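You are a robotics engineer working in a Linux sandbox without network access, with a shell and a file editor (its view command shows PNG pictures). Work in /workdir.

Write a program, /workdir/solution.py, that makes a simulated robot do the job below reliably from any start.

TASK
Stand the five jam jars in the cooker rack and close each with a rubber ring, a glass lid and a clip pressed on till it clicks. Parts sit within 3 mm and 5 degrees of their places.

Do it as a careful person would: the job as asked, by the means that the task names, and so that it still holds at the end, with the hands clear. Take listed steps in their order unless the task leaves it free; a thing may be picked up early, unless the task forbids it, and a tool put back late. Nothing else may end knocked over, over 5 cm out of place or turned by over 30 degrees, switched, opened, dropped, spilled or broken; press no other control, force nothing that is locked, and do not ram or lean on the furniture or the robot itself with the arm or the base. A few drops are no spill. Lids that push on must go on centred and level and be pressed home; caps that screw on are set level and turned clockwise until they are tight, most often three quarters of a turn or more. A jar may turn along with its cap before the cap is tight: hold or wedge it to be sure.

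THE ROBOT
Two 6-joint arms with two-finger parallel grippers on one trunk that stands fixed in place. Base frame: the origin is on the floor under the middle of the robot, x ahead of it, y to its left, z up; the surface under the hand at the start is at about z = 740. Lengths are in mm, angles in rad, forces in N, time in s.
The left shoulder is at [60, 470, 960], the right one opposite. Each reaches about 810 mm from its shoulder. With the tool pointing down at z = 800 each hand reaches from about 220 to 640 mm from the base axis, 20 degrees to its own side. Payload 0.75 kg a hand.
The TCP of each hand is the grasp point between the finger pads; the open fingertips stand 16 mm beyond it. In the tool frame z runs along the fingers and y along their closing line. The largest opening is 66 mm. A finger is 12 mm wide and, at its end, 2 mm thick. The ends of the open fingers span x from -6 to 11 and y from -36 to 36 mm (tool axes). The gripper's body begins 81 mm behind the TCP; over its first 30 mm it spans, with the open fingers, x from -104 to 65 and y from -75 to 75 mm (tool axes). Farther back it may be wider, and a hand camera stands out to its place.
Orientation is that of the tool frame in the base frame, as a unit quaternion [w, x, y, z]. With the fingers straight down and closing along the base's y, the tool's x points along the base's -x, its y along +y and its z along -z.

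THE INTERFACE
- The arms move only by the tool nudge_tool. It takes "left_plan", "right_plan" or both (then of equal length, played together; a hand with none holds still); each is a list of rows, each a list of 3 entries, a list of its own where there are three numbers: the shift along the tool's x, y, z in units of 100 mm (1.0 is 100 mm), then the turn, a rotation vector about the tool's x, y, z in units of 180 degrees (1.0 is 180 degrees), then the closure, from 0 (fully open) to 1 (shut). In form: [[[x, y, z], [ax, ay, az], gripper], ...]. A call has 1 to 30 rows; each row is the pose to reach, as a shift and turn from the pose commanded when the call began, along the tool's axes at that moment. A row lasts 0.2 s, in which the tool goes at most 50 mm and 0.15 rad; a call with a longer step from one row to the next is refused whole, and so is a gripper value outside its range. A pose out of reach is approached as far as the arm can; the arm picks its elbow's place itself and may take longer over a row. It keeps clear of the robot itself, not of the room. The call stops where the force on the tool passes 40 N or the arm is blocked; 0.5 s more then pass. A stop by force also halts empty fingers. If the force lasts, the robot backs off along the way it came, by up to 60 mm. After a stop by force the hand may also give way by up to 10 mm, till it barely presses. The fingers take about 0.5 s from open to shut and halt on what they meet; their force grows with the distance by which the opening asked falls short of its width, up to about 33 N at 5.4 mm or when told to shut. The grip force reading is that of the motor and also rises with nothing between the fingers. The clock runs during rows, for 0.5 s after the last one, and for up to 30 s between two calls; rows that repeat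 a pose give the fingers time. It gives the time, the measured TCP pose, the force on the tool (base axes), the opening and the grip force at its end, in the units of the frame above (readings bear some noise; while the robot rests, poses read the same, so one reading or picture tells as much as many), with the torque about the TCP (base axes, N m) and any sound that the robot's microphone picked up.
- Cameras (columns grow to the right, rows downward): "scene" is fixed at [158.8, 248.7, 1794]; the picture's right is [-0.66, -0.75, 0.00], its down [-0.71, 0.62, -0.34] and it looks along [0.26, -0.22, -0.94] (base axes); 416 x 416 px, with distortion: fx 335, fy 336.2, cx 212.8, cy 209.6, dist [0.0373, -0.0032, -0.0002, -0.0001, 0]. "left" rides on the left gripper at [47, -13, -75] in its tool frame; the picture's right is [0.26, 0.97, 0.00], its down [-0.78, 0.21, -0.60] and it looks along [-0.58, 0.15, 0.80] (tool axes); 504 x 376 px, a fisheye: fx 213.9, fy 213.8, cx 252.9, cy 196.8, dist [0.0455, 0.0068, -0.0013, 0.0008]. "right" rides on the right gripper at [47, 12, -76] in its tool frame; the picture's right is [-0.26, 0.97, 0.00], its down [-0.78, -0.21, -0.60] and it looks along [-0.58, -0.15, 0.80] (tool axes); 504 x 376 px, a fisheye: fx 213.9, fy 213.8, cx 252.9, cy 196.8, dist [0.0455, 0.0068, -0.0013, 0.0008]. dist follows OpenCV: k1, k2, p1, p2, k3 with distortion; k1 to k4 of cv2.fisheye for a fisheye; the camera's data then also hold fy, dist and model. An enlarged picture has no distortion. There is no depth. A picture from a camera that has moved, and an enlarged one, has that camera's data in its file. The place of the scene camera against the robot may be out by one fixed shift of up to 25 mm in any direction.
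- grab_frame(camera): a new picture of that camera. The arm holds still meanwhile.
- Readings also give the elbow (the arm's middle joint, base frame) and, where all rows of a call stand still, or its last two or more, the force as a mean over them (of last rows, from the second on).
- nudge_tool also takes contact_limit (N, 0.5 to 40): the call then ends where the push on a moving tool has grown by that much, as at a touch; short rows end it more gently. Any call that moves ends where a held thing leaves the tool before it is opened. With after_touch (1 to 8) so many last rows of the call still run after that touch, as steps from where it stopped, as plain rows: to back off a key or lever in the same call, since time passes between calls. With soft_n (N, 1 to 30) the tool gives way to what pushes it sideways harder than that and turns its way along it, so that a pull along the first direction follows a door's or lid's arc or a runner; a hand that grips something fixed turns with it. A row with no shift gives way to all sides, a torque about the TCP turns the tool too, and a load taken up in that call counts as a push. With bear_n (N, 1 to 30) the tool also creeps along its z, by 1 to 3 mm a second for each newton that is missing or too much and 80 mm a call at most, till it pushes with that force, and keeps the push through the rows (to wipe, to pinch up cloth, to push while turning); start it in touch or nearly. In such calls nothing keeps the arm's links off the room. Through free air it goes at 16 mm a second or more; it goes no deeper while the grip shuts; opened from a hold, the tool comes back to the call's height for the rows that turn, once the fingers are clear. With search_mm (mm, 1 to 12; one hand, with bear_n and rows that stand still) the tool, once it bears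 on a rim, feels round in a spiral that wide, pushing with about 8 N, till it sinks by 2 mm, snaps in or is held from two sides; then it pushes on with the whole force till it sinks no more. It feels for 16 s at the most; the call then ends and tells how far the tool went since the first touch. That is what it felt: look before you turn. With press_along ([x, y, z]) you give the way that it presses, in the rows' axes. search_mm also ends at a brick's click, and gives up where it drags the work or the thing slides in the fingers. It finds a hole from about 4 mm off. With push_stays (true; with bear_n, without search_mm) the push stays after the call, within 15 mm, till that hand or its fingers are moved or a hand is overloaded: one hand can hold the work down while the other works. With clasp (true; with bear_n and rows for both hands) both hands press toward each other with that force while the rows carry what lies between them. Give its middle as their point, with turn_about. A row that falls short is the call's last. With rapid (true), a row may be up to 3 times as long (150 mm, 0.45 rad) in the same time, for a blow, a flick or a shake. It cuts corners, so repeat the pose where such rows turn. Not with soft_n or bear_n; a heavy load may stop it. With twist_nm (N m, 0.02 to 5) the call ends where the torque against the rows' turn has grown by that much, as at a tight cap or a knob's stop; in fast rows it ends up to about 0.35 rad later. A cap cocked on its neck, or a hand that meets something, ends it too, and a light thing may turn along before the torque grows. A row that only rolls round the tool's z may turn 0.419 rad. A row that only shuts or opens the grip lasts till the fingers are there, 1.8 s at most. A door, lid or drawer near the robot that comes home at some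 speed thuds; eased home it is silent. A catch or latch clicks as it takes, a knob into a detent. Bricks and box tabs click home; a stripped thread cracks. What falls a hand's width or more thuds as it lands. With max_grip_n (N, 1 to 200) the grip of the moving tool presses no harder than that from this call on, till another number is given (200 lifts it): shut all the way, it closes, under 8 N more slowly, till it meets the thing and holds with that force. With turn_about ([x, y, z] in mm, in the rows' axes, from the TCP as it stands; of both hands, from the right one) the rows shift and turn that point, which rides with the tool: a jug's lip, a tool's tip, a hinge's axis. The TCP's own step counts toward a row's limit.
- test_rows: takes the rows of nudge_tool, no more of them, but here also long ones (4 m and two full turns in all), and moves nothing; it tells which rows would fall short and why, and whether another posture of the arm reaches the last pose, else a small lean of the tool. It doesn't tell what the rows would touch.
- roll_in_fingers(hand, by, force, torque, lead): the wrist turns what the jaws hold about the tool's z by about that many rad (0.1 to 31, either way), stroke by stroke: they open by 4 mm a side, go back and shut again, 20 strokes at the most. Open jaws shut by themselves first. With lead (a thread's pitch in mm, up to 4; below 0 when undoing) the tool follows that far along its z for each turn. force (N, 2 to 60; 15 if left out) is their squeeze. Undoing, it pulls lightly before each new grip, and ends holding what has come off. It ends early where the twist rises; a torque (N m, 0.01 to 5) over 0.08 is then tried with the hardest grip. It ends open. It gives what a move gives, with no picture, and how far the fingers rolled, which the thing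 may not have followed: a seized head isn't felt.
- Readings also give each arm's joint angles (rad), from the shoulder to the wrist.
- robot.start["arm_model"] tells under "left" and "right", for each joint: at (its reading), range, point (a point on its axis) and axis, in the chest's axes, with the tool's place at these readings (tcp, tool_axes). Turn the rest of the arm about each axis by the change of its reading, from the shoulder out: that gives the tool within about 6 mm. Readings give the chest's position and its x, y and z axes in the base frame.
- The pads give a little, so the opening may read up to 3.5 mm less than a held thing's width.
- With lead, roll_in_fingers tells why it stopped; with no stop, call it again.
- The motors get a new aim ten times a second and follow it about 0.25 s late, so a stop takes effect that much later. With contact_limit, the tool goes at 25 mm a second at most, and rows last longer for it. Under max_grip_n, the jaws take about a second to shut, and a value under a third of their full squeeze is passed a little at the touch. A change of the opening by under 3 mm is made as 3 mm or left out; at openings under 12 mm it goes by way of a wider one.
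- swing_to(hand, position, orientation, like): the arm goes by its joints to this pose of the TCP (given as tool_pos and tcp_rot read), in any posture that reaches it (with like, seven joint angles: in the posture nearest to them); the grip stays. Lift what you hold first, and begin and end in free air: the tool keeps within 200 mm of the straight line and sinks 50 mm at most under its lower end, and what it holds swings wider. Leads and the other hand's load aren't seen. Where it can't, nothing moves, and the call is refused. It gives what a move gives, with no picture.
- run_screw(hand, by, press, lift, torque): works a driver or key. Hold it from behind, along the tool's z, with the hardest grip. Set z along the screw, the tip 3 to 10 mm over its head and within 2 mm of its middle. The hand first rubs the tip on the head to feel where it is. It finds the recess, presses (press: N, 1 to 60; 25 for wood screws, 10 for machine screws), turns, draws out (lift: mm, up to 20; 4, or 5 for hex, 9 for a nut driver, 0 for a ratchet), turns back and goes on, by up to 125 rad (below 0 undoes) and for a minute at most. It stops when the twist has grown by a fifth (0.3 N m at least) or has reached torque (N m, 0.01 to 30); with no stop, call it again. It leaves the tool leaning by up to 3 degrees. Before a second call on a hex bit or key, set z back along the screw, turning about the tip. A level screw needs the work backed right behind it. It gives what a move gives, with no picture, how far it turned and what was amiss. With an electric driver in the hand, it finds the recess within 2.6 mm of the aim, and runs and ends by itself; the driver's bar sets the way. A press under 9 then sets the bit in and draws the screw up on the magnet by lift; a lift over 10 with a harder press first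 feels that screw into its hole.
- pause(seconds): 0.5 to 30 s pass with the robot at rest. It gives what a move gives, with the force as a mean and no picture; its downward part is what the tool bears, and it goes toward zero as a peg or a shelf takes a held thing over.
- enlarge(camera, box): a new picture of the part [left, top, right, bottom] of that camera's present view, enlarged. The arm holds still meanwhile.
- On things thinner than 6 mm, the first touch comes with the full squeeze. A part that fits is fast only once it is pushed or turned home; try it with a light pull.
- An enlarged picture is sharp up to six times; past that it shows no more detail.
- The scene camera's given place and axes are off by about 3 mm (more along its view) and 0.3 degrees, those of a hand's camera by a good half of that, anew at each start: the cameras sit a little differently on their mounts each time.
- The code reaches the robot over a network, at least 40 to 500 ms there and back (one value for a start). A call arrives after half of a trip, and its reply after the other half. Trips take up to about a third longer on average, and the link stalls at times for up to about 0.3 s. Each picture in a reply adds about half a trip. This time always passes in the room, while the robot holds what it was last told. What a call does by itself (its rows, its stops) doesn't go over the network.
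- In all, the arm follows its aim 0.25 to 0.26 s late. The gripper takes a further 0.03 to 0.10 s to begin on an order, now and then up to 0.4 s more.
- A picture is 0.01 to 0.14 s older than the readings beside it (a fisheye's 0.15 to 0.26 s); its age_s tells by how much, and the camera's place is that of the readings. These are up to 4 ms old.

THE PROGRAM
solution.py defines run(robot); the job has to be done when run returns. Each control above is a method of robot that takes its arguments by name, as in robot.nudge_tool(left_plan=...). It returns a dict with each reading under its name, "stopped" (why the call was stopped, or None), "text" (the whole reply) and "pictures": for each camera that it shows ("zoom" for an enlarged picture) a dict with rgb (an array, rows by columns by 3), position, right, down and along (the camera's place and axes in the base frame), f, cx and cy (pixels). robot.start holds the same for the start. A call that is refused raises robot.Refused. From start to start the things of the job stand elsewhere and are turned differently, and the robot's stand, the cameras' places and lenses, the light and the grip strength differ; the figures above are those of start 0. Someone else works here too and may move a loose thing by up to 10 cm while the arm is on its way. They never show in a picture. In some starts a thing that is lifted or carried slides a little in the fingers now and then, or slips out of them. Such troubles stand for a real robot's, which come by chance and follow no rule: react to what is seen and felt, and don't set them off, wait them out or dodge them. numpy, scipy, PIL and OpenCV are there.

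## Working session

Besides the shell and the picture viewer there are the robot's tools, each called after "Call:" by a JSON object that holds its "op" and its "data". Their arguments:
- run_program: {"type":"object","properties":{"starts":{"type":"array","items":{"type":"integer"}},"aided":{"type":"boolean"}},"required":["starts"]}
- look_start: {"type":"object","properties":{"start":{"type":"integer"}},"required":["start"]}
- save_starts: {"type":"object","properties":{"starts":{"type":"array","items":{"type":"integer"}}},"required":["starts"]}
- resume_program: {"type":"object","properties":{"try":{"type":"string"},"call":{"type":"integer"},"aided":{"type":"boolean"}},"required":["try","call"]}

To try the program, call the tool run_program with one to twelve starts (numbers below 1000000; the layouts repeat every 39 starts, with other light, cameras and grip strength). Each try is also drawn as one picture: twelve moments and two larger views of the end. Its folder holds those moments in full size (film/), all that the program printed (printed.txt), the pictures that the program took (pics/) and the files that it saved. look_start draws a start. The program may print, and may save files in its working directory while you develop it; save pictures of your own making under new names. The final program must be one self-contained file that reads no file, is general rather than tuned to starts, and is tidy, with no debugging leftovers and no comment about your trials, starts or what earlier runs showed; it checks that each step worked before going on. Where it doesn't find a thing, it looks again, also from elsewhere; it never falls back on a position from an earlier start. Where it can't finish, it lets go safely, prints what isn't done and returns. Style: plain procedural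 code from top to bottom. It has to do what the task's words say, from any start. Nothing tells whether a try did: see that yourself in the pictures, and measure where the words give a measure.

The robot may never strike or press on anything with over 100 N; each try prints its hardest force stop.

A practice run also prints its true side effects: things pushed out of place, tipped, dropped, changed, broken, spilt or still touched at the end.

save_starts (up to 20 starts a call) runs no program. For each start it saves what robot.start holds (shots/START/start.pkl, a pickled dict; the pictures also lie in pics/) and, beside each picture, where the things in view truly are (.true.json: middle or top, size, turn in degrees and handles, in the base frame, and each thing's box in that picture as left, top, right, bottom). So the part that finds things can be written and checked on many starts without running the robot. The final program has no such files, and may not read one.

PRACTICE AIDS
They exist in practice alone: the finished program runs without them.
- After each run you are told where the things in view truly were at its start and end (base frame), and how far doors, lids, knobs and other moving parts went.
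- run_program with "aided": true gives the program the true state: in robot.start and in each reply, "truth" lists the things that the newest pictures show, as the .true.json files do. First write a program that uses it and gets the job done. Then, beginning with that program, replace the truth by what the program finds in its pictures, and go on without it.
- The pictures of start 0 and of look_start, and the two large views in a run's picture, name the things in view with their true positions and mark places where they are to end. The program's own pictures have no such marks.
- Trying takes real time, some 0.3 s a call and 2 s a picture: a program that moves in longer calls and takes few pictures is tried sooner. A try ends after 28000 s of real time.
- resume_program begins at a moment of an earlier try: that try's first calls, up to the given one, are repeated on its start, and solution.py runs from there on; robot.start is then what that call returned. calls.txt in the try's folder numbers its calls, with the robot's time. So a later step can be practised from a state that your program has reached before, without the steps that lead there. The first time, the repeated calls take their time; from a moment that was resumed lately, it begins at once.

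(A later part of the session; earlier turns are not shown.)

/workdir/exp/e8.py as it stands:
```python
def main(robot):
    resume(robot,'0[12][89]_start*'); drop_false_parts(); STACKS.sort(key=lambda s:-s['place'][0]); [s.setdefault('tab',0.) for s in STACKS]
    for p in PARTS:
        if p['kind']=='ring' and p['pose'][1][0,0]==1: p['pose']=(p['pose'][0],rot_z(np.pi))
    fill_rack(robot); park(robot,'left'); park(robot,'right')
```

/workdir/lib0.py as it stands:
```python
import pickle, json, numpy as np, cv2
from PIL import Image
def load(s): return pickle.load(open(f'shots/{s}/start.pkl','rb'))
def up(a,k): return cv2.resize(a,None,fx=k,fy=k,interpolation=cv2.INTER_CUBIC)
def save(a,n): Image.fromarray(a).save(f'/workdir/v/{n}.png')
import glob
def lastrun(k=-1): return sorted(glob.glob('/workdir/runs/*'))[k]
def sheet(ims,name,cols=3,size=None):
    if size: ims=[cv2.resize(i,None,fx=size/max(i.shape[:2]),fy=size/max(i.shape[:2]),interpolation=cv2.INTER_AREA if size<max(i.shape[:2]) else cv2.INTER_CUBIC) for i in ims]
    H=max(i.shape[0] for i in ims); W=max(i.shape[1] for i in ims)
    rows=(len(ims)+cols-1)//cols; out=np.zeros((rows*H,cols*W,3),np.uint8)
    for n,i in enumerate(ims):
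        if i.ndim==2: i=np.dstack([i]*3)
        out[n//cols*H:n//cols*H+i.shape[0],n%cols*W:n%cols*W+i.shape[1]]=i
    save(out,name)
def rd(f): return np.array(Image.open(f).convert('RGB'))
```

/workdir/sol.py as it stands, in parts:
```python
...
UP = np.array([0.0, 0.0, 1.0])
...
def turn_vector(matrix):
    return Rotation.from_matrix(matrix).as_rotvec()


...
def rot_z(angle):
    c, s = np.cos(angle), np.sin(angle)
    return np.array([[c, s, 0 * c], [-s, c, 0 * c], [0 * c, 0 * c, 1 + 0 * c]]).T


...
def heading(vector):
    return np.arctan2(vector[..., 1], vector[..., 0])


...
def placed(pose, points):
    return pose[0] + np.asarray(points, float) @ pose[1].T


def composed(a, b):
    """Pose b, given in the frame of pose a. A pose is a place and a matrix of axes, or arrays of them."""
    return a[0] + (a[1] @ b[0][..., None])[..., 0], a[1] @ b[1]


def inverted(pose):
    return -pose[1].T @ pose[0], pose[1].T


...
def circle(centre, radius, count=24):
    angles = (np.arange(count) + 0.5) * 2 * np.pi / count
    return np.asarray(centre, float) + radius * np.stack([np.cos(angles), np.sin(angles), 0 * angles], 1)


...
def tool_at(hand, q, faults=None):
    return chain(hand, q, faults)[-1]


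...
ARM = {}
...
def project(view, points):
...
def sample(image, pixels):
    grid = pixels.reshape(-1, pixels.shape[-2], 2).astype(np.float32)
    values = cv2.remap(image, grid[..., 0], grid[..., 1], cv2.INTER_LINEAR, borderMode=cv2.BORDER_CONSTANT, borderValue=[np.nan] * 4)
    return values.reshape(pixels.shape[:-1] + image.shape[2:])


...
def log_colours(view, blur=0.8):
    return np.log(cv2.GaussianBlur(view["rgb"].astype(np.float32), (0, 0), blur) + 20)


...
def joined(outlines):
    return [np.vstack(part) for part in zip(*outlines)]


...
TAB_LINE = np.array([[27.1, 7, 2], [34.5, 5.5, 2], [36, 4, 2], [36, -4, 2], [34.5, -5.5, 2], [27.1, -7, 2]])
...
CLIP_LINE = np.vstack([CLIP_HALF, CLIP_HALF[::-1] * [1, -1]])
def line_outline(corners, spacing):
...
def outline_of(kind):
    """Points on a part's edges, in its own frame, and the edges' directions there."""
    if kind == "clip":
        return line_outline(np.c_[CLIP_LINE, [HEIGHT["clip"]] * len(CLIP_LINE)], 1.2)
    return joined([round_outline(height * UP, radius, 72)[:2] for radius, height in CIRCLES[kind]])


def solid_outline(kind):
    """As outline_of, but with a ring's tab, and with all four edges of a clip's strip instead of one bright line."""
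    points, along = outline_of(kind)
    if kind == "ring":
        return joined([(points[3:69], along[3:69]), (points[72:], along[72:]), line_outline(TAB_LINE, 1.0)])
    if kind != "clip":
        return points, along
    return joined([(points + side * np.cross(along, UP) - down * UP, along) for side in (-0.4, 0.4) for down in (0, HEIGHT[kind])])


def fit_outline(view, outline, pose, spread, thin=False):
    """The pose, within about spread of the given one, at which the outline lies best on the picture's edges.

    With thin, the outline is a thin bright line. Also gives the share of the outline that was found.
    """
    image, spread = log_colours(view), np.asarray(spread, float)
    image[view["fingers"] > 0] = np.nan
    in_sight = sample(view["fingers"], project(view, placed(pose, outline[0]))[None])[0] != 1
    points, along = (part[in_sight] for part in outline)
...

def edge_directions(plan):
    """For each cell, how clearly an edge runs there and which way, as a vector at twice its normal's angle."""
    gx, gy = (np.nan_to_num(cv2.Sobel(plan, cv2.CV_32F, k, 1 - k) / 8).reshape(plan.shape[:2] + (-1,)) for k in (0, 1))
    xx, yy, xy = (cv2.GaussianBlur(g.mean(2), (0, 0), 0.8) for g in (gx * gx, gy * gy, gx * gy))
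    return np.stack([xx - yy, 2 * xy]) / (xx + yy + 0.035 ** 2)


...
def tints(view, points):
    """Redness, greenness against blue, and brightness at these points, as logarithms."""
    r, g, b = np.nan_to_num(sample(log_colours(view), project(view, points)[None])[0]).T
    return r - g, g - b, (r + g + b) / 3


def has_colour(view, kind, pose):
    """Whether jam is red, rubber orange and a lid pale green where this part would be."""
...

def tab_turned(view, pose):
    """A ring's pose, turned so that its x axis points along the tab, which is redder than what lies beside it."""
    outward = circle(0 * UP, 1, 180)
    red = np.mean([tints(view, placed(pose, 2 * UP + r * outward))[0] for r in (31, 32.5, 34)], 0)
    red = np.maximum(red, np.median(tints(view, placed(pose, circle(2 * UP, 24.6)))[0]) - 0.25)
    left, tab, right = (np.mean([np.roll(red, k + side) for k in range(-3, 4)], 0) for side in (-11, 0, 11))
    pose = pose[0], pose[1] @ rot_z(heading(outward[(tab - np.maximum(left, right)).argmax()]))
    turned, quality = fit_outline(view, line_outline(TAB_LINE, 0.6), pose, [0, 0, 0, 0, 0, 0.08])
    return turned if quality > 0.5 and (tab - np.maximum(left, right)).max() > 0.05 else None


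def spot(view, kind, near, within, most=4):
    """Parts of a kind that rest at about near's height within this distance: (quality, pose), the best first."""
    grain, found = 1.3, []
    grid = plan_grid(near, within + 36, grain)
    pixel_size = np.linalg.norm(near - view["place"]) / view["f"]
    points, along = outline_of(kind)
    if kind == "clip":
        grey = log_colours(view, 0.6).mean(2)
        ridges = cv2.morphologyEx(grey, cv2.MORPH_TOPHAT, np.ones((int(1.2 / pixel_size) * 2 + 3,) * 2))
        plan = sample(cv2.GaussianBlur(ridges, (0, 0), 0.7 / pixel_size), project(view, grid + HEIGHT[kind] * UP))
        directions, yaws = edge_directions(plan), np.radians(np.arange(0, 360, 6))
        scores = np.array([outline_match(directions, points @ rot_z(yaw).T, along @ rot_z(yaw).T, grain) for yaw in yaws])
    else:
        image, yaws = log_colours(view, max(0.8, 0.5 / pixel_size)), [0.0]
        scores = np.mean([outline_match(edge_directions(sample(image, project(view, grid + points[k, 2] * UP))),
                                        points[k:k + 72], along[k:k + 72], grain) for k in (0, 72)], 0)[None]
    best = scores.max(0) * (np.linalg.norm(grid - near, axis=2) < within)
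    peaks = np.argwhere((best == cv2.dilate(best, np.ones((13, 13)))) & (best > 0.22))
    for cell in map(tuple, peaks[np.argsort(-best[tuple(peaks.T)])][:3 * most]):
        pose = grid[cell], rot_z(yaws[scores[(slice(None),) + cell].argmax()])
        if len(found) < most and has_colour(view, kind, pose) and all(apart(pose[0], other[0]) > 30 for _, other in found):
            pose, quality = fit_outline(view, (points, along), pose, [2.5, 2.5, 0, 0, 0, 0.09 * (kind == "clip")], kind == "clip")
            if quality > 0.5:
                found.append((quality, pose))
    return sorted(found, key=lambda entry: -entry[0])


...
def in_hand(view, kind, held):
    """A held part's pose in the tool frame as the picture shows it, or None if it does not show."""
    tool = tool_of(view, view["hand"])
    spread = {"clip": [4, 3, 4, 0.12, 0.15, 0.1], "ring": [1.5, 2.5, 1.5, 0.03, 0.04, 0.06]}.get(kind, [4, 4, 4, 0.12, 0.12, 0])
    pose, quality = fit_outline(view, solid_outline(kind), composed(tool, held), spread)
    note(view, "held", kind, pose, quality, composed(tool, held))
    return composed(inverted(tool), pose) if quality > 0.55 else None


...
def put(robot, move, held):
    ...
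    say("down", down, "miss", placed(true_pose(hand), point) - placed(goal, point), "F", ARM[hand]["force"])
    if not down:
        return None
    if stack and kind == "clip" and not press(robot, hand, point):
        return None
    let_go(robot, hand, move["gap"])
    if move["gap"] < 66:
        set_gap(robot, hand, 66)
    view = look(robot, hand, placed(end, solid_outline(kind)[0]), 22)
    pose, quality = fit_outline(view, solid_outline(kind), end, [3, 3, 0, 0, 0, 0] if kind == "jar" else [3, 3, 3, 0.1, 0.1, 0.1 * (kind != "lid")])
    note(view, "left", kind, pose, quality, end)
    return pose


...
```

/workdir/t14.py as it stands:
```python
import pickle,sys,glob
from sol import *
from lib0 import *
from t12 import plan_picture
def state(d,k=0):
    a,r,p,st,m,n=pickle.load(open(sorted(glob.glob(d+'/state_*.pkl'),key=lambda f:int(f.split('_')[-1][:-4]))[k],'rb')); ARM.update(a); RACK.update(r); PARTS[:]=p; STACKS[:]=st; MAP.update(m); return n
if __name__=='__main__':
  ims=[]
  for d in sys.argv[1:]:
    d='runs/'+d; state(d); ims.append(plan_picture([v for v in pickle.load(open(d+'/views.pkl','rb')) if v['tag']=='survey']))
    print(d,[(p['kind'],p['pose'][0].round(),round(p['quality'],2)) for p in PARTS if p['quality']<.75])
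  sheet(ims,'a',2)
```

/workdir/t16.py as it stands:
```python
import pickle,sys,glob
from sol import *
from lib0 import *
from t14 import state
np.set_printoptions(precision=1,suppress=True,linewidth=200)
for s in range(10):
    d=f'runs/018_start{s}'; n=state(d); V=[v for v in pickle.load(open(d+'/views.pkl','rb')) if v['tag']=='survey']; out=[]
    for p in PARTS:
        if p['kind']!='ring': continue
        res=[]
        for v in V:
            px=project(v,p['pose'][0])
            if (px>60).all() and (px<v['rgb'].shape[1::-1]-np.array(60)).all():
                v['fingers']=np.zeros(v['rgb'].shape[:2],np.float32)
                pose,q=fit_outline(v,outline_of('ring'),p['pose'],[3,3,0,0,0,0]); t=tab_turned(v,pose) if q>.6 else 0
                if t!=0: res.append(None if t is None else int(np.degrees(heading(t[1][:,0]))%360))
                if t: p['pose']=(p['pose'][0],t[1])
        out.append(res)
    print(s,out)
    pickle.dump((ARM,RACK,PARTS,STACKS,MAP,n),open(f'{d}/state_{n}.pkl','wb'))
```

```bash
cd /workdir; cut -c1-150 runs/022_start6/out.txt | grep -v TEXT
```

```text
[278] resumed /workdir/runs/019_start6/state_278.pkl
[278] kept state
[278] MOVE ring right 32 26 2.07 [ 540.6 -286.4  760. ] -> [474.   93.5 808. ] seat
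[285]   sight ring 0.98 [ 0.4 -0.3 -0.7] deg [0.  0.  0.1]
[291] grip ring 11.8 miss [1.8 1.1 2.1] F [-1.4 -0.7  1.6]
[293]   held ring 0.86 [0.9 0.8 1.2] deg [-0.2 -0.5 -0.1]
[298]   held ring 0.92 [-0.1  0.1 -0.1] deg [ 0.   0.2 -0. ]
[298]   under jar 0.72 [ 1.5 -0.1  0. ] deg [0. 0. 0.]
[302] down True miss [-0.7  0.4  1.3] F [-1.1 -1.1  3.4]
[306]   left ring 0.99 [-0.1  1.   0.2] deg [ 0.3  0.  -0.5]
[306] MOVE ring right 20 26 1.45 [ 624.4 -321.1  760. ] -> [532.1  25.2 808. ] seat
[311]   sight ring 0.96 [-0.7 -0.3 -0.5] deg [ 0.   0.  -4.2]
[317] grip ring 12.0 miss [1.2 0.5 0.8] F [-1.5 -0.5  2.7]
[319]   held ring 0.96 [-0.1  0.5  0.1] deg [ 0.  -0.2  0.6]
[324]   held ring 0.88 [ 0.1 -0.1  0. ] deg [ 0.2  0.3 -0.6]
[324]   under jar 0.77 [ 1.1 -0.3  0. ] deg [0. 0. 0.]
[328] down True miss [-0.5  0.4  3.3] F [-0.6 -0.7  3. ]
[332]   left ring 1.0 [-0.4  1.1 -0.2] deg [ 0.3 -0.2  1.1]
[332] MOVE ring right 20 26 0.42 [ 531.2 -201.7  760. ] -> [390.7  58.3 808. ] seat
[337]   sight ring 0.97 [ 0.9  0.5 -0.3] deg [ 0.   0.  -1.1]
[344] grip ring 11.2 miss [-0.4  0.7 -0.7] F [-2.7 -1.1  2. ]
[346]   held ring 1.0 [ 0.3  0.4 -0.3] deg [ 0.8 -0.2  0.4]
[351]   held ring 0.91 [-0.   0.3 -0. ] deg [ 0.2 -0.1  0.5]
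[351]   under jar 0.8 [1.  0.5 0. ] deg [0. 0. 0.]
[355] down True miss [0.9 1.5 0.9] F [1.1 2.9 4.2]
[359]   left ring 1.0 [ 0.4  1.5 -0.2] deg [ 0.1 -0.2 -1.4]
[359] MOVE ring right 20 26 0.34 [ 605.7 -149.5  760. ] -> [484.7 -51.9 808. ] seat
[364] TAKE FAILED
[364] MOVE ring right 20 26 0.45 [ 614.  -235.8  760. ] -> [484.7 -51.9 808. ] seat
[369]   sight ring 0.96 [ 1.1  0.2 -0.4] deg [ 0.   0.  -0.1]
[376] grip ring 11.5 miss [-0.1 -0.6  0.8] F [-3.  -1.9  3. ]
[378]   held ring 0.96 [-0. -0.  0.] deg [ 0.1 -0.5  0.7]
[383]   held ring 0.91 [-0.6  0.2  0.1] deg [0.3 0.2 0.9]
[383]   under jar 0.74 [ 0.8 -0.   0. ] deg [0. 0. 0.]
[387] down True miss [1.2 0.1 0.7] F [-1.2 -1.5  5.1]
[391]   left ring 1.0 [ 1.3  1.  -0.4] deg [ 0.3 -0.2  0.7]
[391] kept state
[391] MOVE lid left 20 66 0.18 [299.6  -8.9 740. ] -> [474.   93.5 810. ] seat
[398]   sight lid 0.91 [-0.4 -0.4  0.5] deg [0. 0. 0.]
[404] grip lid 54.6 miss [ 2.  -4.6  2.1] F [-0.5 -0.1  1.6]
[406]   held lid 0.81 [-0.1 -4.2  0.2] deg [-0.6  0.   0. ]
[411]   held lid 0.8 [-0.1 -0.1 -0. ] deg [-0.   0.1 -0. ]
[411]   under ring 0.84 [1.3 0.6 0. ] deg [0. 0. 0.]
[415] down True miss [ 0.9 -0.5  0.8] F [-0.8  0.5  4.8]
[418]   left lid 0.93 [ 0.7  0.2 -0.1] deg [ 0.3  0.2 -0. ]
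[418] MOVE lid right 32 66 1.32 [ 316.4 -175.7  740. ] -> [532.1  25.2 810. ] seat
[425]   sight lid 0.92 [ 0.2 -0.2  0.6] deg [0. 0. 0.]
[431] grip lid 54.9 miss [-0.5  0.3 -0.7] F [-2.9 -2.5  2.2]
[433]   held lid 0.76 [-0.8  0.3 -0.5] deg [-0.   0.7  0. ]
[440]   held lid 0.72 [ 0.  -0.2 -0.1] deg [-0.2  0.1  0. ]
[440]   under ring 0.8 [0.7 0.8 0. ] deg [0. 0. 0.]
[444] down True miss [-0.2  0.3  1.7] F [-3.1 -3.1  0.8]
[447]   left lid 0.93 [-0.1  0.1  0.3] deg [-0.1 -0.1 -0. ]
[447] MOVE lid right 20 66 0.34 [ 431.7 -230.3  740. ] -> [390.7  58.3 810. ] seat
[452]   sight lid 0.83 [0.8 0.1 0. ] deg [0. 0. 0.]
[459] grip lid 54.3 miss [-1.3 -0.4  0.4] F [-1.1  0.   2.7]
[461]   held lid 0.8 [-1.  -0.2 -0.4] deg [ 0.3  0.1 -0. ]
[466]   held lid 0.81 [-0.1 -0.1 -0. ] deg [ 0.   0.1 -0. ]
[466]   under ring 0.81 [1.8 2.1 0. ] deg [0. 0. 0.]
[471] down True miss [-0.  -0.1  1.5] F [ 0.1 -1.2  0.9]
[474]   left lid 0.92 [-0.  -0.2  0.3] deg [-0.1  0.1 -0. ]
[474] MOVE lid right 20 66 0.32 [ 397.6 -329.1  740. ] -> [484.7 -51.9 810. ] seat
[479]   sight lid 0.83 [ 0.6 -0.6 -0.2] deg [0. 0. 0.]
[487] grip lid 54.6 miss [-0.1 -0.1  0. ] F [-2.1 -0.1  2.4]
[489]   held lid 0.79 [-0.3  0.1 -0.2] deg [ 0.1  0.3 -0. ]
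[494]   held lid 0.69 [-0.8 -1.1 -1.6] deg [-3.7  2.8 -0.1]
[494]   under ring 0.56 [2.1 0.9 0. ] deg [0. 0. 0.]
[498] down True miss [-0.3 -0.1  0.9] F [-2.7 -2.3  2.3]
[501]   left lid 0.82 [-0.5 -0.4  0.2] deg [ 0.2 -0.1  0. ]
[501] kept state
[501] MOVE clip left -40 66 3.25 [366.9 364.3 740. ] -> [486.5 -58.6 821.4] seat
[508]   sight clip 1.0 [1.4 0.3 0.5] deg [ 0.  0. -1.]
[514] grip clip 61.3 miss [ 0.1 -0.3 -1. ] F [-2.1  0.1  2.4]
[516]   held clip 0.91 [-0.1  0.2 -0.3] deg [ 0.1 -0.9  0.1]
[523]   held clip 0.82 [ 0.1 -0.6 -0.2] deg [ 0.3 -0.1  0.3]
[523]   under lid 0.62 [2.3 0.4 0. ] deg [0. 0. 0.]
[529] down True miss [-0.4 -0.7  3.1] F [-4.6  5.5  4.6]
[530] press 6 F [-5.2  5.2  9.1] moved [ 0.4 -0.4 -0.3] 0.15 []
[531] press 10 F [-7.   7.6 12.9] moved [ 0.9 -1.7 -0.2] 0.55 []
[532] press 14 F [-2.4  3.8 14.6] moved [ 1.  -1.8 -0.2] 0.47 []
[533] press 18 F [-2.8  4.8 18.8] moved [ 0.5 -1.3 -1.3] 0.27 ['heard: snap']
[537]   left clip 0.82 [-2.3 -0.5  1.7] deg [-1.2 -0.6  0.1]
[537] MOVE clip left -40 66 2.45 [467.3 365.  740. ] -> [532.1  18.2 821.4] seat
[544]   sight clip 1.0 [-0.1  0.6  0.1] deg [ 0.  0. -0.]
[550] grip clip 61.3 miss [-0.2 -0.2  0.3] F [-2.6  1.4  2.2]
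[552]   held clip 0.89 [-0.2 -0.1 -0.1] deg [0.3 0.5 0.4]
[559]   held clip 0.89 [ 0.  -0.8 -0.4] deg [ 1.  -0.1  0.1]
[559]   under lid 0.81 [1.5 0.7 0. ] deg [0. 0. 0.]
[567] down True miss [ 0.2 -0.6  2.5] F [-8.3  3.7  3.1]
[568] press 6 F [-4.8  2.9  7. ] moved [-0.  -0.5 -0.1] 0.37 []
[569] press 10 F [-3.2  2.  10.3] moved [-0.  -0.9 -0.1] 0.47 []
[570] press 14 F [-3.2  2.1 13.4] moved [-0.  -0.8 -0.2] 0.43 []
[571] press 18 F [-2.7  1.8 16.7] moved [-0.1 -1.  -0.4] 0.53 []
[572] press 22 F [-5.1  2.9 19.5] moved [-0.1 -1.  -0.4] 0.72 []
[573] press 26 F [-2.3  1.4 21.4] moved [-0.1 -1.  -0.5] 0.72 []
[574] press 30 F [ 1.7  0.  25.2] moved [-0.3 -0.5 -1.6] 0.8 ['heard: snap']
[578]   left clip 0.8 [-1.9  0.9  1.4] deg [-1.7 -0.1 -0.6]
[578] MOVE clip left 20 18 4.48 [562.9 416.1 740. ] -> [330. 300. 740.] relay
[585]   sight clip 1.0 [ 0.8 -0.2 -0. ] deg [0.  0.  0.4]
[591] grip clip 1.1 miss [ 0.9 -0.6 -0.2] F [-2.3  0.7  1.6]
[593]   held clip 0.73 [ 1.6 -0.8 -0.2] deg [ 0.5 -0.1 -0.1]
[598]   held clip 0.71 [-0.   0.3 -1.2] deg [-0.9 -0.5 -0.3]
[602] down True miss [ 1.1 -1.   0.7] F [-3.5  2.2  5. ]
[606]   left clip 0.77 [ 0.9 -0.7  0.7] deg [-0.   0.2  0.3]
[606] MOVE clip left -40 66 0.58 [330.9 299.3 740. ] -> [472.2  86.7 821.4] seat
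[611]   sight clip 0.87 [ 1.  -0.2  0.6] deg [0.  0.  0.3]
[617] grip clip 61.3 miss [-0.   0.1  0.5] F [-2.9  1.2  3.5]
[619]   held clip 0.75 [-0.5  0.3 -1.3] deg [ 3.5  3.3 -0.7]
[626]   held clip 0.77 [-0.9  1.5 -0.5] deg [ 2.6 -0.9 -3.1]
[626]   under lid 0.72 [2.6 0.7 0. ] deg [0. 0. 0.]
[631] down False miss [ 0.8 -1.2 15.1] F [-7.7  3.8  5. ]
[631] Traceback (most recent call last):
  File "solution.py", line 1274, in run
    try: main(robot)
         ~~~~^^^^^^^
  File "solution.py", line 1291, in main
    fill_rack(robot); park(robot,'left'); park(robot,'right')
    ~~~~~~~~~^^^^^^^
  File "solution.py", line 1235, in fill_rack
    carry_out(robot, move)
    ~~~~~~~~~^^^^^^^^^^^^^
  File "solution.py", line 1200, in carry_out
    raise RuntimeError("put failed")
RuntimeError: put failed

[631] real 513.08 cpu 22.49
```

```bash
cd /workdir; cat > show.py <<'E'
import pickle,sys
from sol import *
from lib0 import *
run=lastrun() if sys.argv[1]=='-' else 'runs/'+sys.argv[1]
V=pickle.load(open(run+'/views.pkl','rb')); ims=[]
sel=[v for c in sys.argv[4:] for v in V if (int(c.split(':')[0])<=v['call']<=int(c.split(':')[-1]))]
for v in sel:
    im=v['rgb'].copy()
    for kind,pose in v.get('fits',[]):
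        for p in project(v,placed(pose,solid_outline(kind)[0][::3])): cv2.circle(im,tuple(np.int32(np.clip(p,-9,999).round())),1,(0,0,255),-1)
    cv2.putText(im,f"{v['call']} {v['tag']}",(5,22),0,.7,(255,255,0),2); ims.append(im)
sheet(ims,'a',int(sys.argv[2]),int(sys.argv[3]))
E
python3 show.py - 4 420 364 298 523 537 578 611 619 626; python3 - <<'E'
import pickle
from sol import *
from t14 import state
np.set_printoptions(precision=1,suppress=True,linewidth=200)
state('runs/022_start6',1)
for l in pickle.load(open('runs/022_start6/log.pkl','rb')):
    if 397<=l['call']<=405 and 'q' in l: print(l['call'],len(l['cmd']),tool_at('left',l['q'],ARM['left']['faults'])[0],np.round(l['q'],3).tolist(),1000*(l['cmd'][-2]-l['q']) if len(l['cmd'])>1 else '')
E
```

```text
397 7 [300.3 -10.  807.3] [1.147, 0.66, 1.48, -0.295, 0.802, 1.076] [ 2.1 -6.  -6.5 -5.   0.8 10.1]
399 4 [301.   -8.1 792.3] [1.147, 0.69, 1.482, -0.315, 0.784, 1.109] [ 1.7 -6.8 -9.9  1.7 -3.9  2.8]
400 5 [300.3  -9.7 780.6] [1.146, 0.713, 1.483, -0.313, 0.755, 1.111] [ -1.8 -10.7  -6.7   0.    2.3   5.2]
401 4 [299.6  -8.6 772.2] [1.146, 0.731, 1.48, -0.313, 0.751, 1.114] [ -2.5 -12.3  -7.2  -6.4  -8.3   9.9]
402 3 [300.5 -10.  772.2] [1.146, 0.733, 1.475, -0.313, 0.748, 1.113] [ -2.3 -10.9  -7.1  -8.1  -8.5  11.6]
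403 5 [301.3 -11.8 762.6] [1.146, 0.759, 1.462, -0.319, 0.738, 1.122] [ -3.  -12.7  -3.6  -8.2 -14.6  11.4]
404 3 [302.1 -14.2 762.7] [1.146, 0.76, 1.462, -0.322, 0.724, 1.129] [ -3.5 -13.4  -4.   -4.4  -0.5   4.9]
405 6 [303.1 -14.7 797. ] [1.145, 0.693, 1.457, -0.296, 0.789, 1.092] [ -3.  -36.3 -14.3  -1.7  -4.4  -2.2]
```

View /workdir/v/a.png

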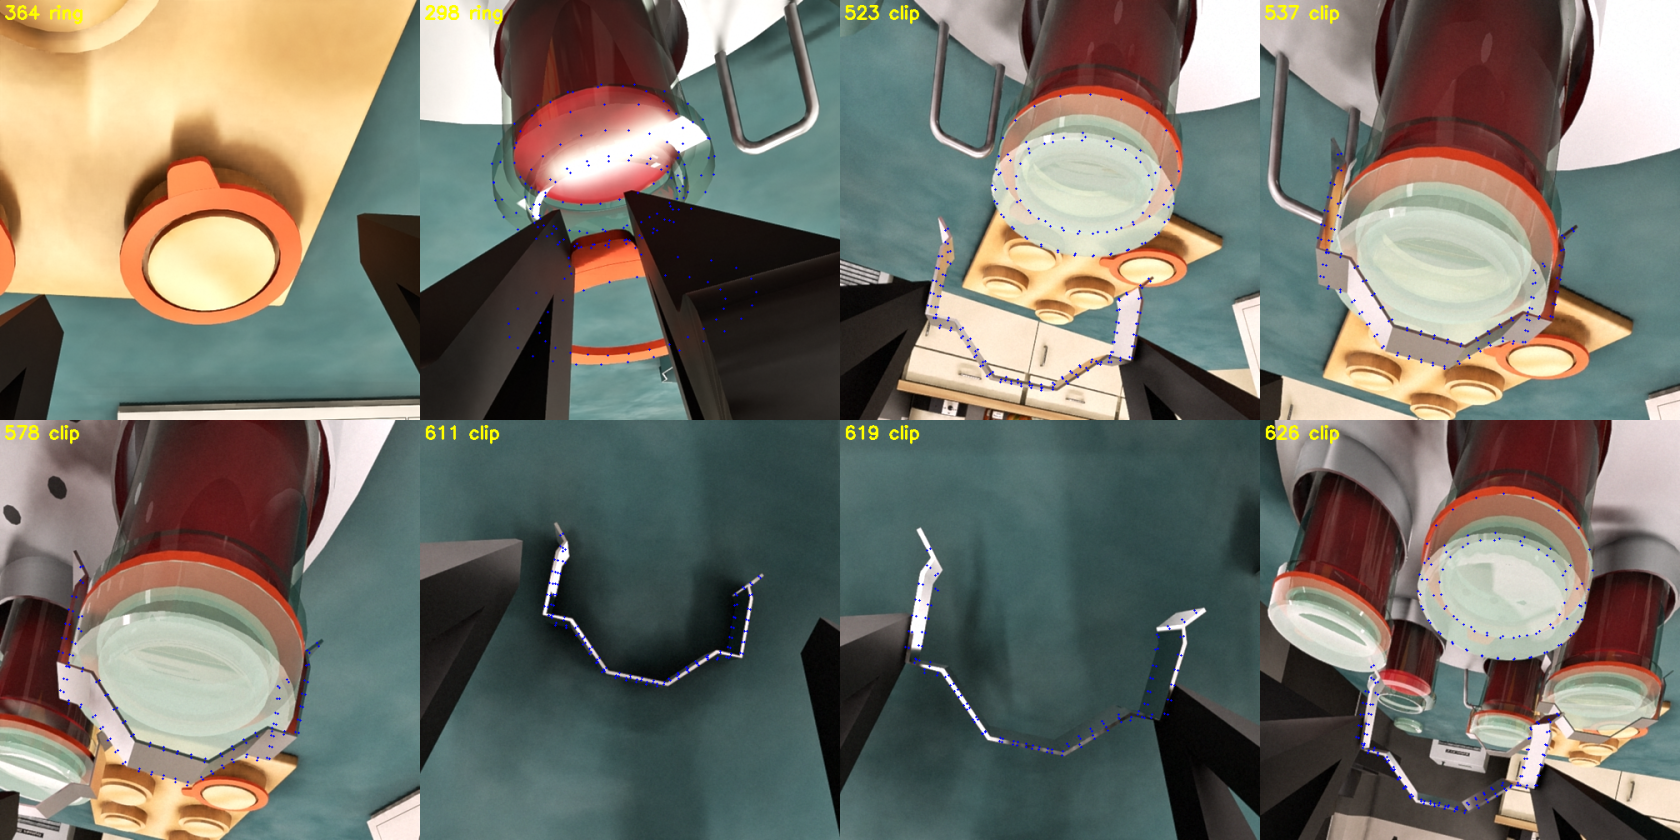

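```bash
cd /workdir; cat > t18.py <<'E'
import pickle
from sol import *
from lib0 import *
from t14 import state
np.set_printoptions(precision=2,suppress=True,linewidth=200)
state('runs/022_start6',1)
W={v['call']:v for v in pickle.load(open('runs/022_start6/views.pkl','rb'))}
v=W[364]; c=np.array([605.7,-149.5,760])
print(spot(v,'ring',c,22,1)); print(has_colour(v,'ring',(c,np.eye(3))),np.median(tints(v,circle(c+2*UP,24.6)),1))
pose,q=fit_outline(v,outline_of('ring'),(c,np.eye(3)),[3,3,2,0,0,0]); print(pose[0],q,tab_turned(v,pose))
ims=[]
p0=W[611]['fits'][0][1]
L={l['call']:l for l in pickle.load(open('runs/022_start6/log.pkl','rb'))}
held=composed(inverted(tool_at('left',L[617]['q'],ARM['left']['faults'])),p0); print(held)
for c in (619,626):
  v=W[c]
  for pose in (composed(v['tool'],held),v['fits'][0][1]):
    im=cv2.resize(v['rgb'],None,fx=2,fy=2,interpolation=cv2.INTER_CUBIC); px=project(v,placed(pose,solid_outline('clip')[0]))*2+.5
    for p in px: cv2.circle(im,tuple(np.int32(p.round())),1,(255,0,255),-1)
    lo=np.maximum(px.min(0)-60,0).astype(int); hi=(px.max(0)+60).astype(int); ims.append(im[lo[1]:hi[1],lo[0]:hi[0]])
sheet(ims,'a',2,650)
E
python3 t18.py
```

```text
[(0.9791666666666666, (array([ 606.27, -150.07,  760.  ]), array([[1., 0., 0.],
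       [0., 1., 0.],
       [0., 0., 1.]])))]
True [0.5  0.45 5.14]
[ 606.36 -150.06  759.78] 0.9791666666666666 None
(array([-4.98, -0.07, 17.12]), array([[-0.77,  0.  ,  0.64],
       [ 0.  ,  1.  ,  0.  ],
       [-0.64,  0.  , -0.77]]))
```

View /workdir/v/a.png

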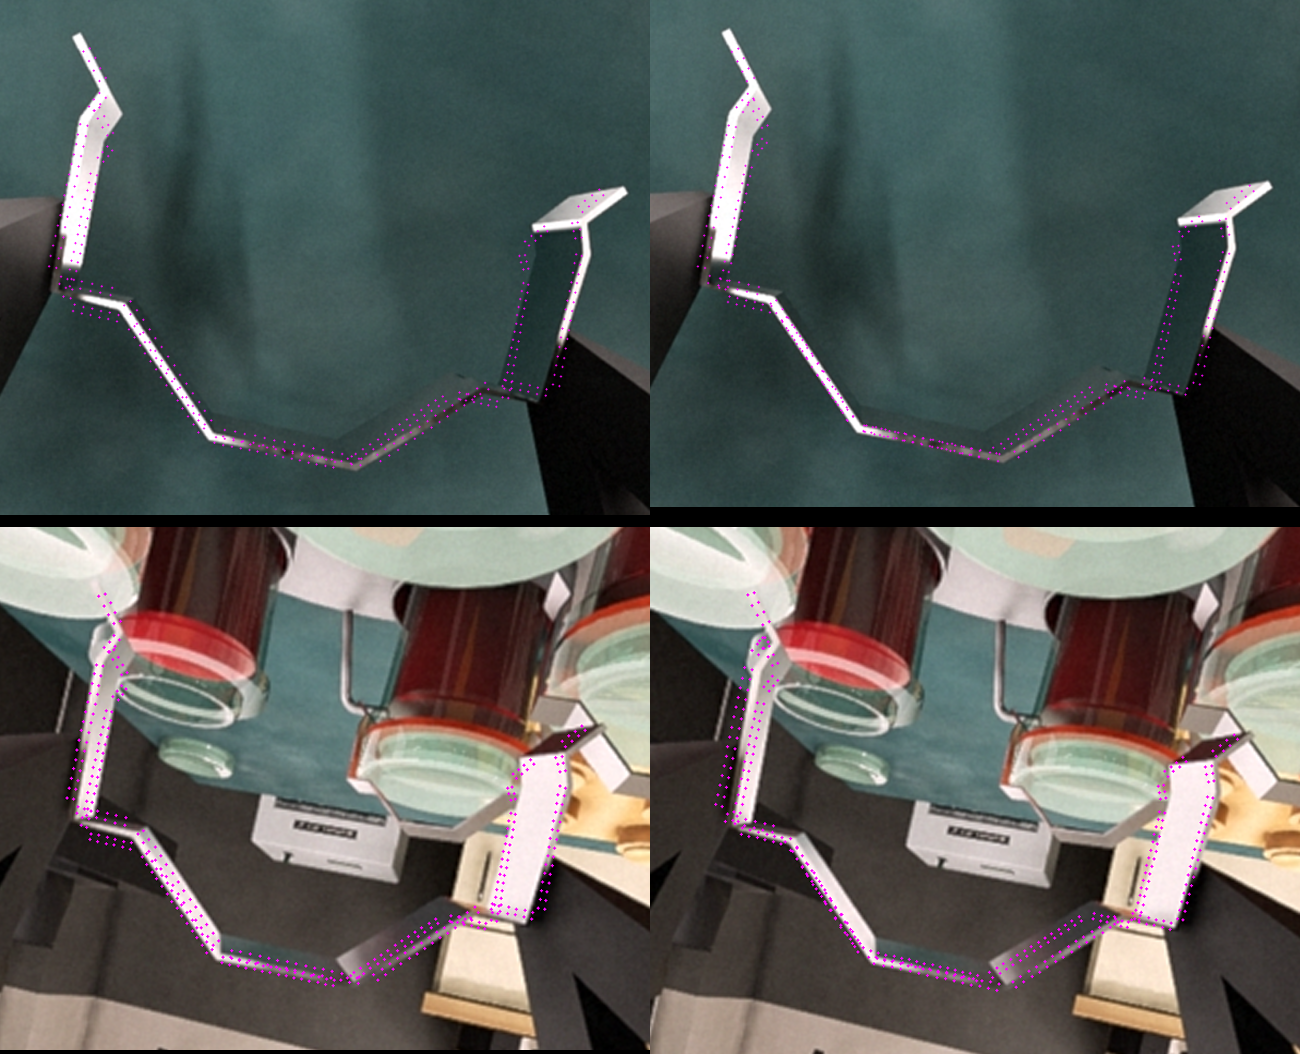

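```bash
cd /workdir; cat > t18.py <<'E'
import pickle
from sol import *
from lib0 import *
np.set_printoptions(precision=2,suppress=True,linewidth=200)
W={v['call']:v for v in pickle.load(open('runs/022_start6/views.pkl','rb'))}
ims=[]
for c,k in ((585,0),(606,0),(537,0),(578,0),(552,0),(559,0)):
    v=W[c]; pose=v['fits'][k][1]
    im=cv2.resize(v['rgb'],None,fx=3,fy=3,interpolation=cv2.INTER_CUBIC); 
    im=(255*(im/255.)**.7).astype(np.uint8)
    P=np.vstack([np.c_[CLIP_LINE,[z]*12] for z in (0,14)]); px=project(v,placed(pose,P))*3+1
    for k,p in enumerate(px): cv2.circle(im,tuple(np.int32(p.round())),4,(255,0,255) if k<12 else (255,255,0),-1)
    lo=np.maximum(px.min(0)-40,0).astype(int); hi=(px.max(0)+40).astype(int); ims.append(im[lo[1]:hi[1],lo[0]:hi[0]])
sheet(ims,'a',3,560)
E
python3 t18.py
```

```text
(no output)
```

View /workdir/v/a.png

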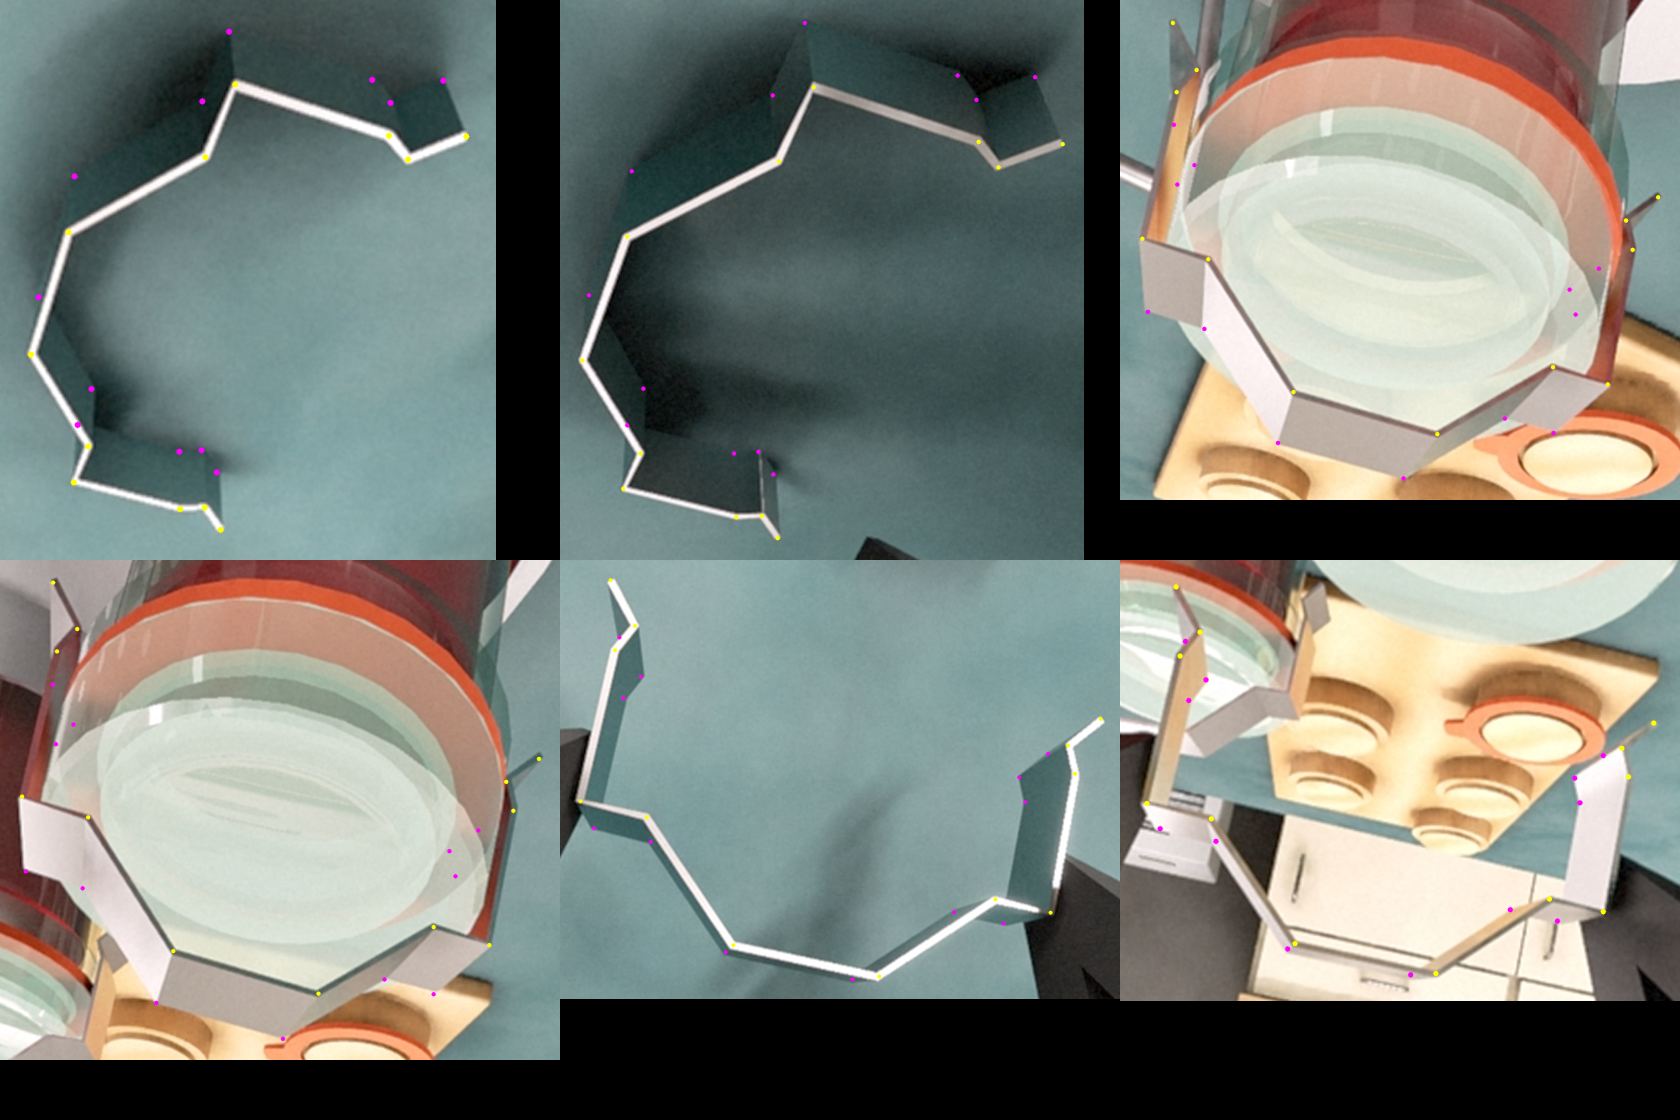

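```bash
cd /workdir; python3 - <<'E'
def sub(f,a,b):
    s=open(f).read(); assert s.count(a)==1,(f,a,s.count(a)); open(f,'w').write(s.replace(a,b))
C='src/c_parts.py'
s=open(C).read(); a=s.index('def solid_outline'); b=s.index('def fit_outline')
s=s[:a]+'''def solid_outline(kind, eye):
    """As outline_of, but with a ring's tab, and with all the edges of a clip's strip that face an eye at this place."""
    points, along = outline_of(kind)
    if kind == "ring":
        return joined([(points[3:69], along[3:69]), (points[72:], along[72:]), line_outline(TAB_LINE, 1.0)])
    if kind != "clip":
        return points, along
    across, middle = np.cross(along, UP), points - 7 * UP
    edges = [line_outline(np.array([[x, y, 0], [x, y, 14]]), 2.0) for x, y in CLIP_LINE]
    for side, level in ((-1, -1), (-1, 1), (1, -1), (1, 1)):
        shown = (side * ((eye - middle) * across).sum(1) > 0) | (level * (eye[2] - 7) > 0)
        edges.append(((middle + 0.4 * side * across + 7 * level * UP)[shown], along[shown]))
    return joined(edges)


'''+s[b:]
a=s.index('def edge_directions')
s=s[:a]+'''def fit_part(view, kind, pose, spread):
    return fit_outline(view, solid_outline(kind, (view["place"] - pose[0]) @ pose[1]), pose, spread)


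'''+s[a:]
a=s.index('def tab_turned'); b=s.index('def spot')
s=s[:a]+'''def tab_turned(view, pose):
    """A ring's pose, turned so that its x axis points along the tab, or None if no tab shows."""
    outward = circle(0 * UP, 1, 180)
    ring, *beyond = sample(log_colours(view), project(view, placed(pose, [2 * UP + r * outward for r in (25, 30.5, 32, 33.5)])))
    unlike = np.mean(beyond, 0) - ring
    alike = np.nan_to_num(np.clip(1 - np.linalg.norm(unlike - 0.5 * unlike.mean(1, keepdims=True), axis=1) / 0.25, 0, 1))
    left, tab, right = (np.mean([np.roll(alike, k + side) for k in range(-3, 4)], 0) for side in (-11, 0, 11))
    fit = tab - np.maximum(left, right)
    pose, quality = fit_outline(view, line_outline(TAB_LINE, 0.6), (pose[0], pose[1] @ rot_z(heading(outward[fit.argmax()]))), [0, 0, 0, 0, 0, 0.08])
    return pose if quality > 0.5 and fit.max() > 0.2 else None


'''+s[b:]
open(C,'w').write(s)
F='src/f_job.py'
sub(F,'fit_outline(view, solid_outline(kind), composed(tool, held), spread)','fit_part(view, kind, composed(tool, held), spread)')
sub(F,'placed(end, solid_outline(kind)[0]), 22)','placed(end, outline_of(kind)[0]), 28)')
sub(F,'fit_outline(view, solid_outline(kind), end,','fit_part(view, kind, end,')
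sub('show.py','solid_outline(kind)[0][::3]','solid_outline(kind,(v["place"]-pose[0])@pose[1])[0][::3]')
E
./build.sh exp/e8.py; sed -i '/pickle.dump/d' t16.py;  OMP_NUM_THREADS=1 timeout 500 python3 t16.py; cat > t18.py <<'E'
import pickle
from sol import *
from lib0 import *
from t14 import state
np.set_printoptions(precision=1,suppress=True,linewidth=200)
state('runs/022_start6',1)
W={v['call']:v for v in pickle.load(open('runs/022_start6/views.pkl','rb'))}
for run in ('019','020','021','022'):
  o=[]
  for v in pickle.load(open(f'runs/{run}_start6/views.pkl','rb')):
    v.setdefault('fingers',np.zeros(v['rgb'].shape[:2],np.float32))
    f=v.get('fits',[])
    if f and f[0][0]=='ring' and v['gap']>60 and abs(f[0][1][0][2]-760)<2:
        t=tab_turned(v,f[0][1]); o.append(t and int(np.degrees(heading(t[1][:,0]))%360))
  print(run,o)
print(tab_turned(W[364],(np.array([606.3,-150.1,760]),np.eye(3))))
L={l['call']:l for l in pickle.load(open('runs/022_start6/log.pkl','rb'))}
for s,g,cs in ((508,514,(516,523)),(544,550,(552,559)),(611,617,(619,626))):
  held=composed(inverted(tool_at('left',L[g]['q'],ARM['left']['faults'])),W[s]['fits'][0][1])
  for c in cs:
    v=W[c]; p0=composed(v['tool'],held)
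    for sp in ([4,1.5,4,.03,.3,.03],[4,3,4,.12,.15,.1],[6,2,6,.05,.4,.05]):
        p,q=fit_part(v,'clip',p0,sp); d=composed(inverted(p0),p); print(c,round(q,2),d[0],np.degrees(turn_vector(d[1])),end=' | ')
    print()
E
python3 t18.py
```

```text
0 [[199, 198, 197], [143, 143, 142], [164, 163], [183, 182, None], [218]]
1 [[202, 201], [147, 148, 145], [188, 187, 187], [167, 167], [221]]
2 [[199, None, 199], [164, 163], [184, 183], [143], [218]]
3 [[199, 199, 196], [145, 144], [164], [220, 220], [184, 185]]
4 [[153, 152, None, 152], [188], [134, 133], [209, 208], [173]]
5 [[220, 219], [200, 199], [145, 145, 144, None], [165, 164], [184, 185]]
6 [[206, 205, 207], [191, 190], [225, 224], [151, 150], [170]]
7 [[199, 200], [145, 145, 145, 144], [220, 219, 220], [165], [185, 184, 184]]
8 [[196], [143], [None, 162, 161], [None, 217], [181, 181]]
9 [[146, 146, None], [201, 200], [220, 221], [166, 165], [185, 185]]
019 [205, 190, 171, 150, 226, 225, 226, 169, 191, 191, 152, 169, 168, 168, 162, 159, 152, 152, 152, 153, 190, 190, 166, None, 190]
020 [225, 171, 204, 152, None]
021 [225, 170, 205, 149, 189]
022 [171, 190, 225, 150]
(array([ 606.3, -150.1,  760. ]), array([[-0.9,  0.4,  0. ],
       [-0.4, -0.9,  0. ],
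       [ 0. ,  0. ,  1. ]]))
516 0.94 [ 0.3  0.1 -0.2] [-0.5  0.3  0.2] | 516 0.94 [ 0.2  0.1 -0.2] [-0.3  0.3  0.1] | 516 0.94 [ 0.2  0.1 -0.3] [-0.3  0.4  0. ] | 
523 0.89 [ 0.1  0.1 -0.1] [-0.7  0.2  0.2] | 523 0.88 [ 0.2  0.1 -0.1] [-0.4  0.1  0.2] | 523 0.88 [ 0.2  0.  -0. ] [-0.9  0.4  0.2] | 
552 0.93 [0.2 0.  0.1] [-0.3  0.   0.4] | 552 0.94 [0.2 0.1 0.1] [-0.2  0.1  0.4] | 552 0.93 [0.2 0.  0. ] [-0.5  0.2  0.4] | 
559 0.91 [ 0.2 -0.1  0.1] [-0.7  0.1  0.4] | 559 0.92 [ 0.2 -0.  -0.1] [-0.6 -0.   0.5] | 559 0.91 [ 0.2 -0.1  0. ] [-0.7  0.1  0.4] | 
619 0.81 [-2.9  0.  -2.8] [ 0.2 15.  -0.6] | 619 0.82 [-1.6  0.1 -1.8] [ 0.8  8.9 -1.1] | 619 0.83 [-3.   0.1 -2.4] [ 0.2 15.  -0.2] | 
626 0.88 [-3.7  0.3 -3.1] [ 0.2 17.7 -0.2] | 626 0.82 [-1.7 -1.4  1.5] [-1.3 10.5 -0.1] | 626 0.88 [-3.8  0.3 -3.2] [ 0.4 17.7 -0.1] | 
```

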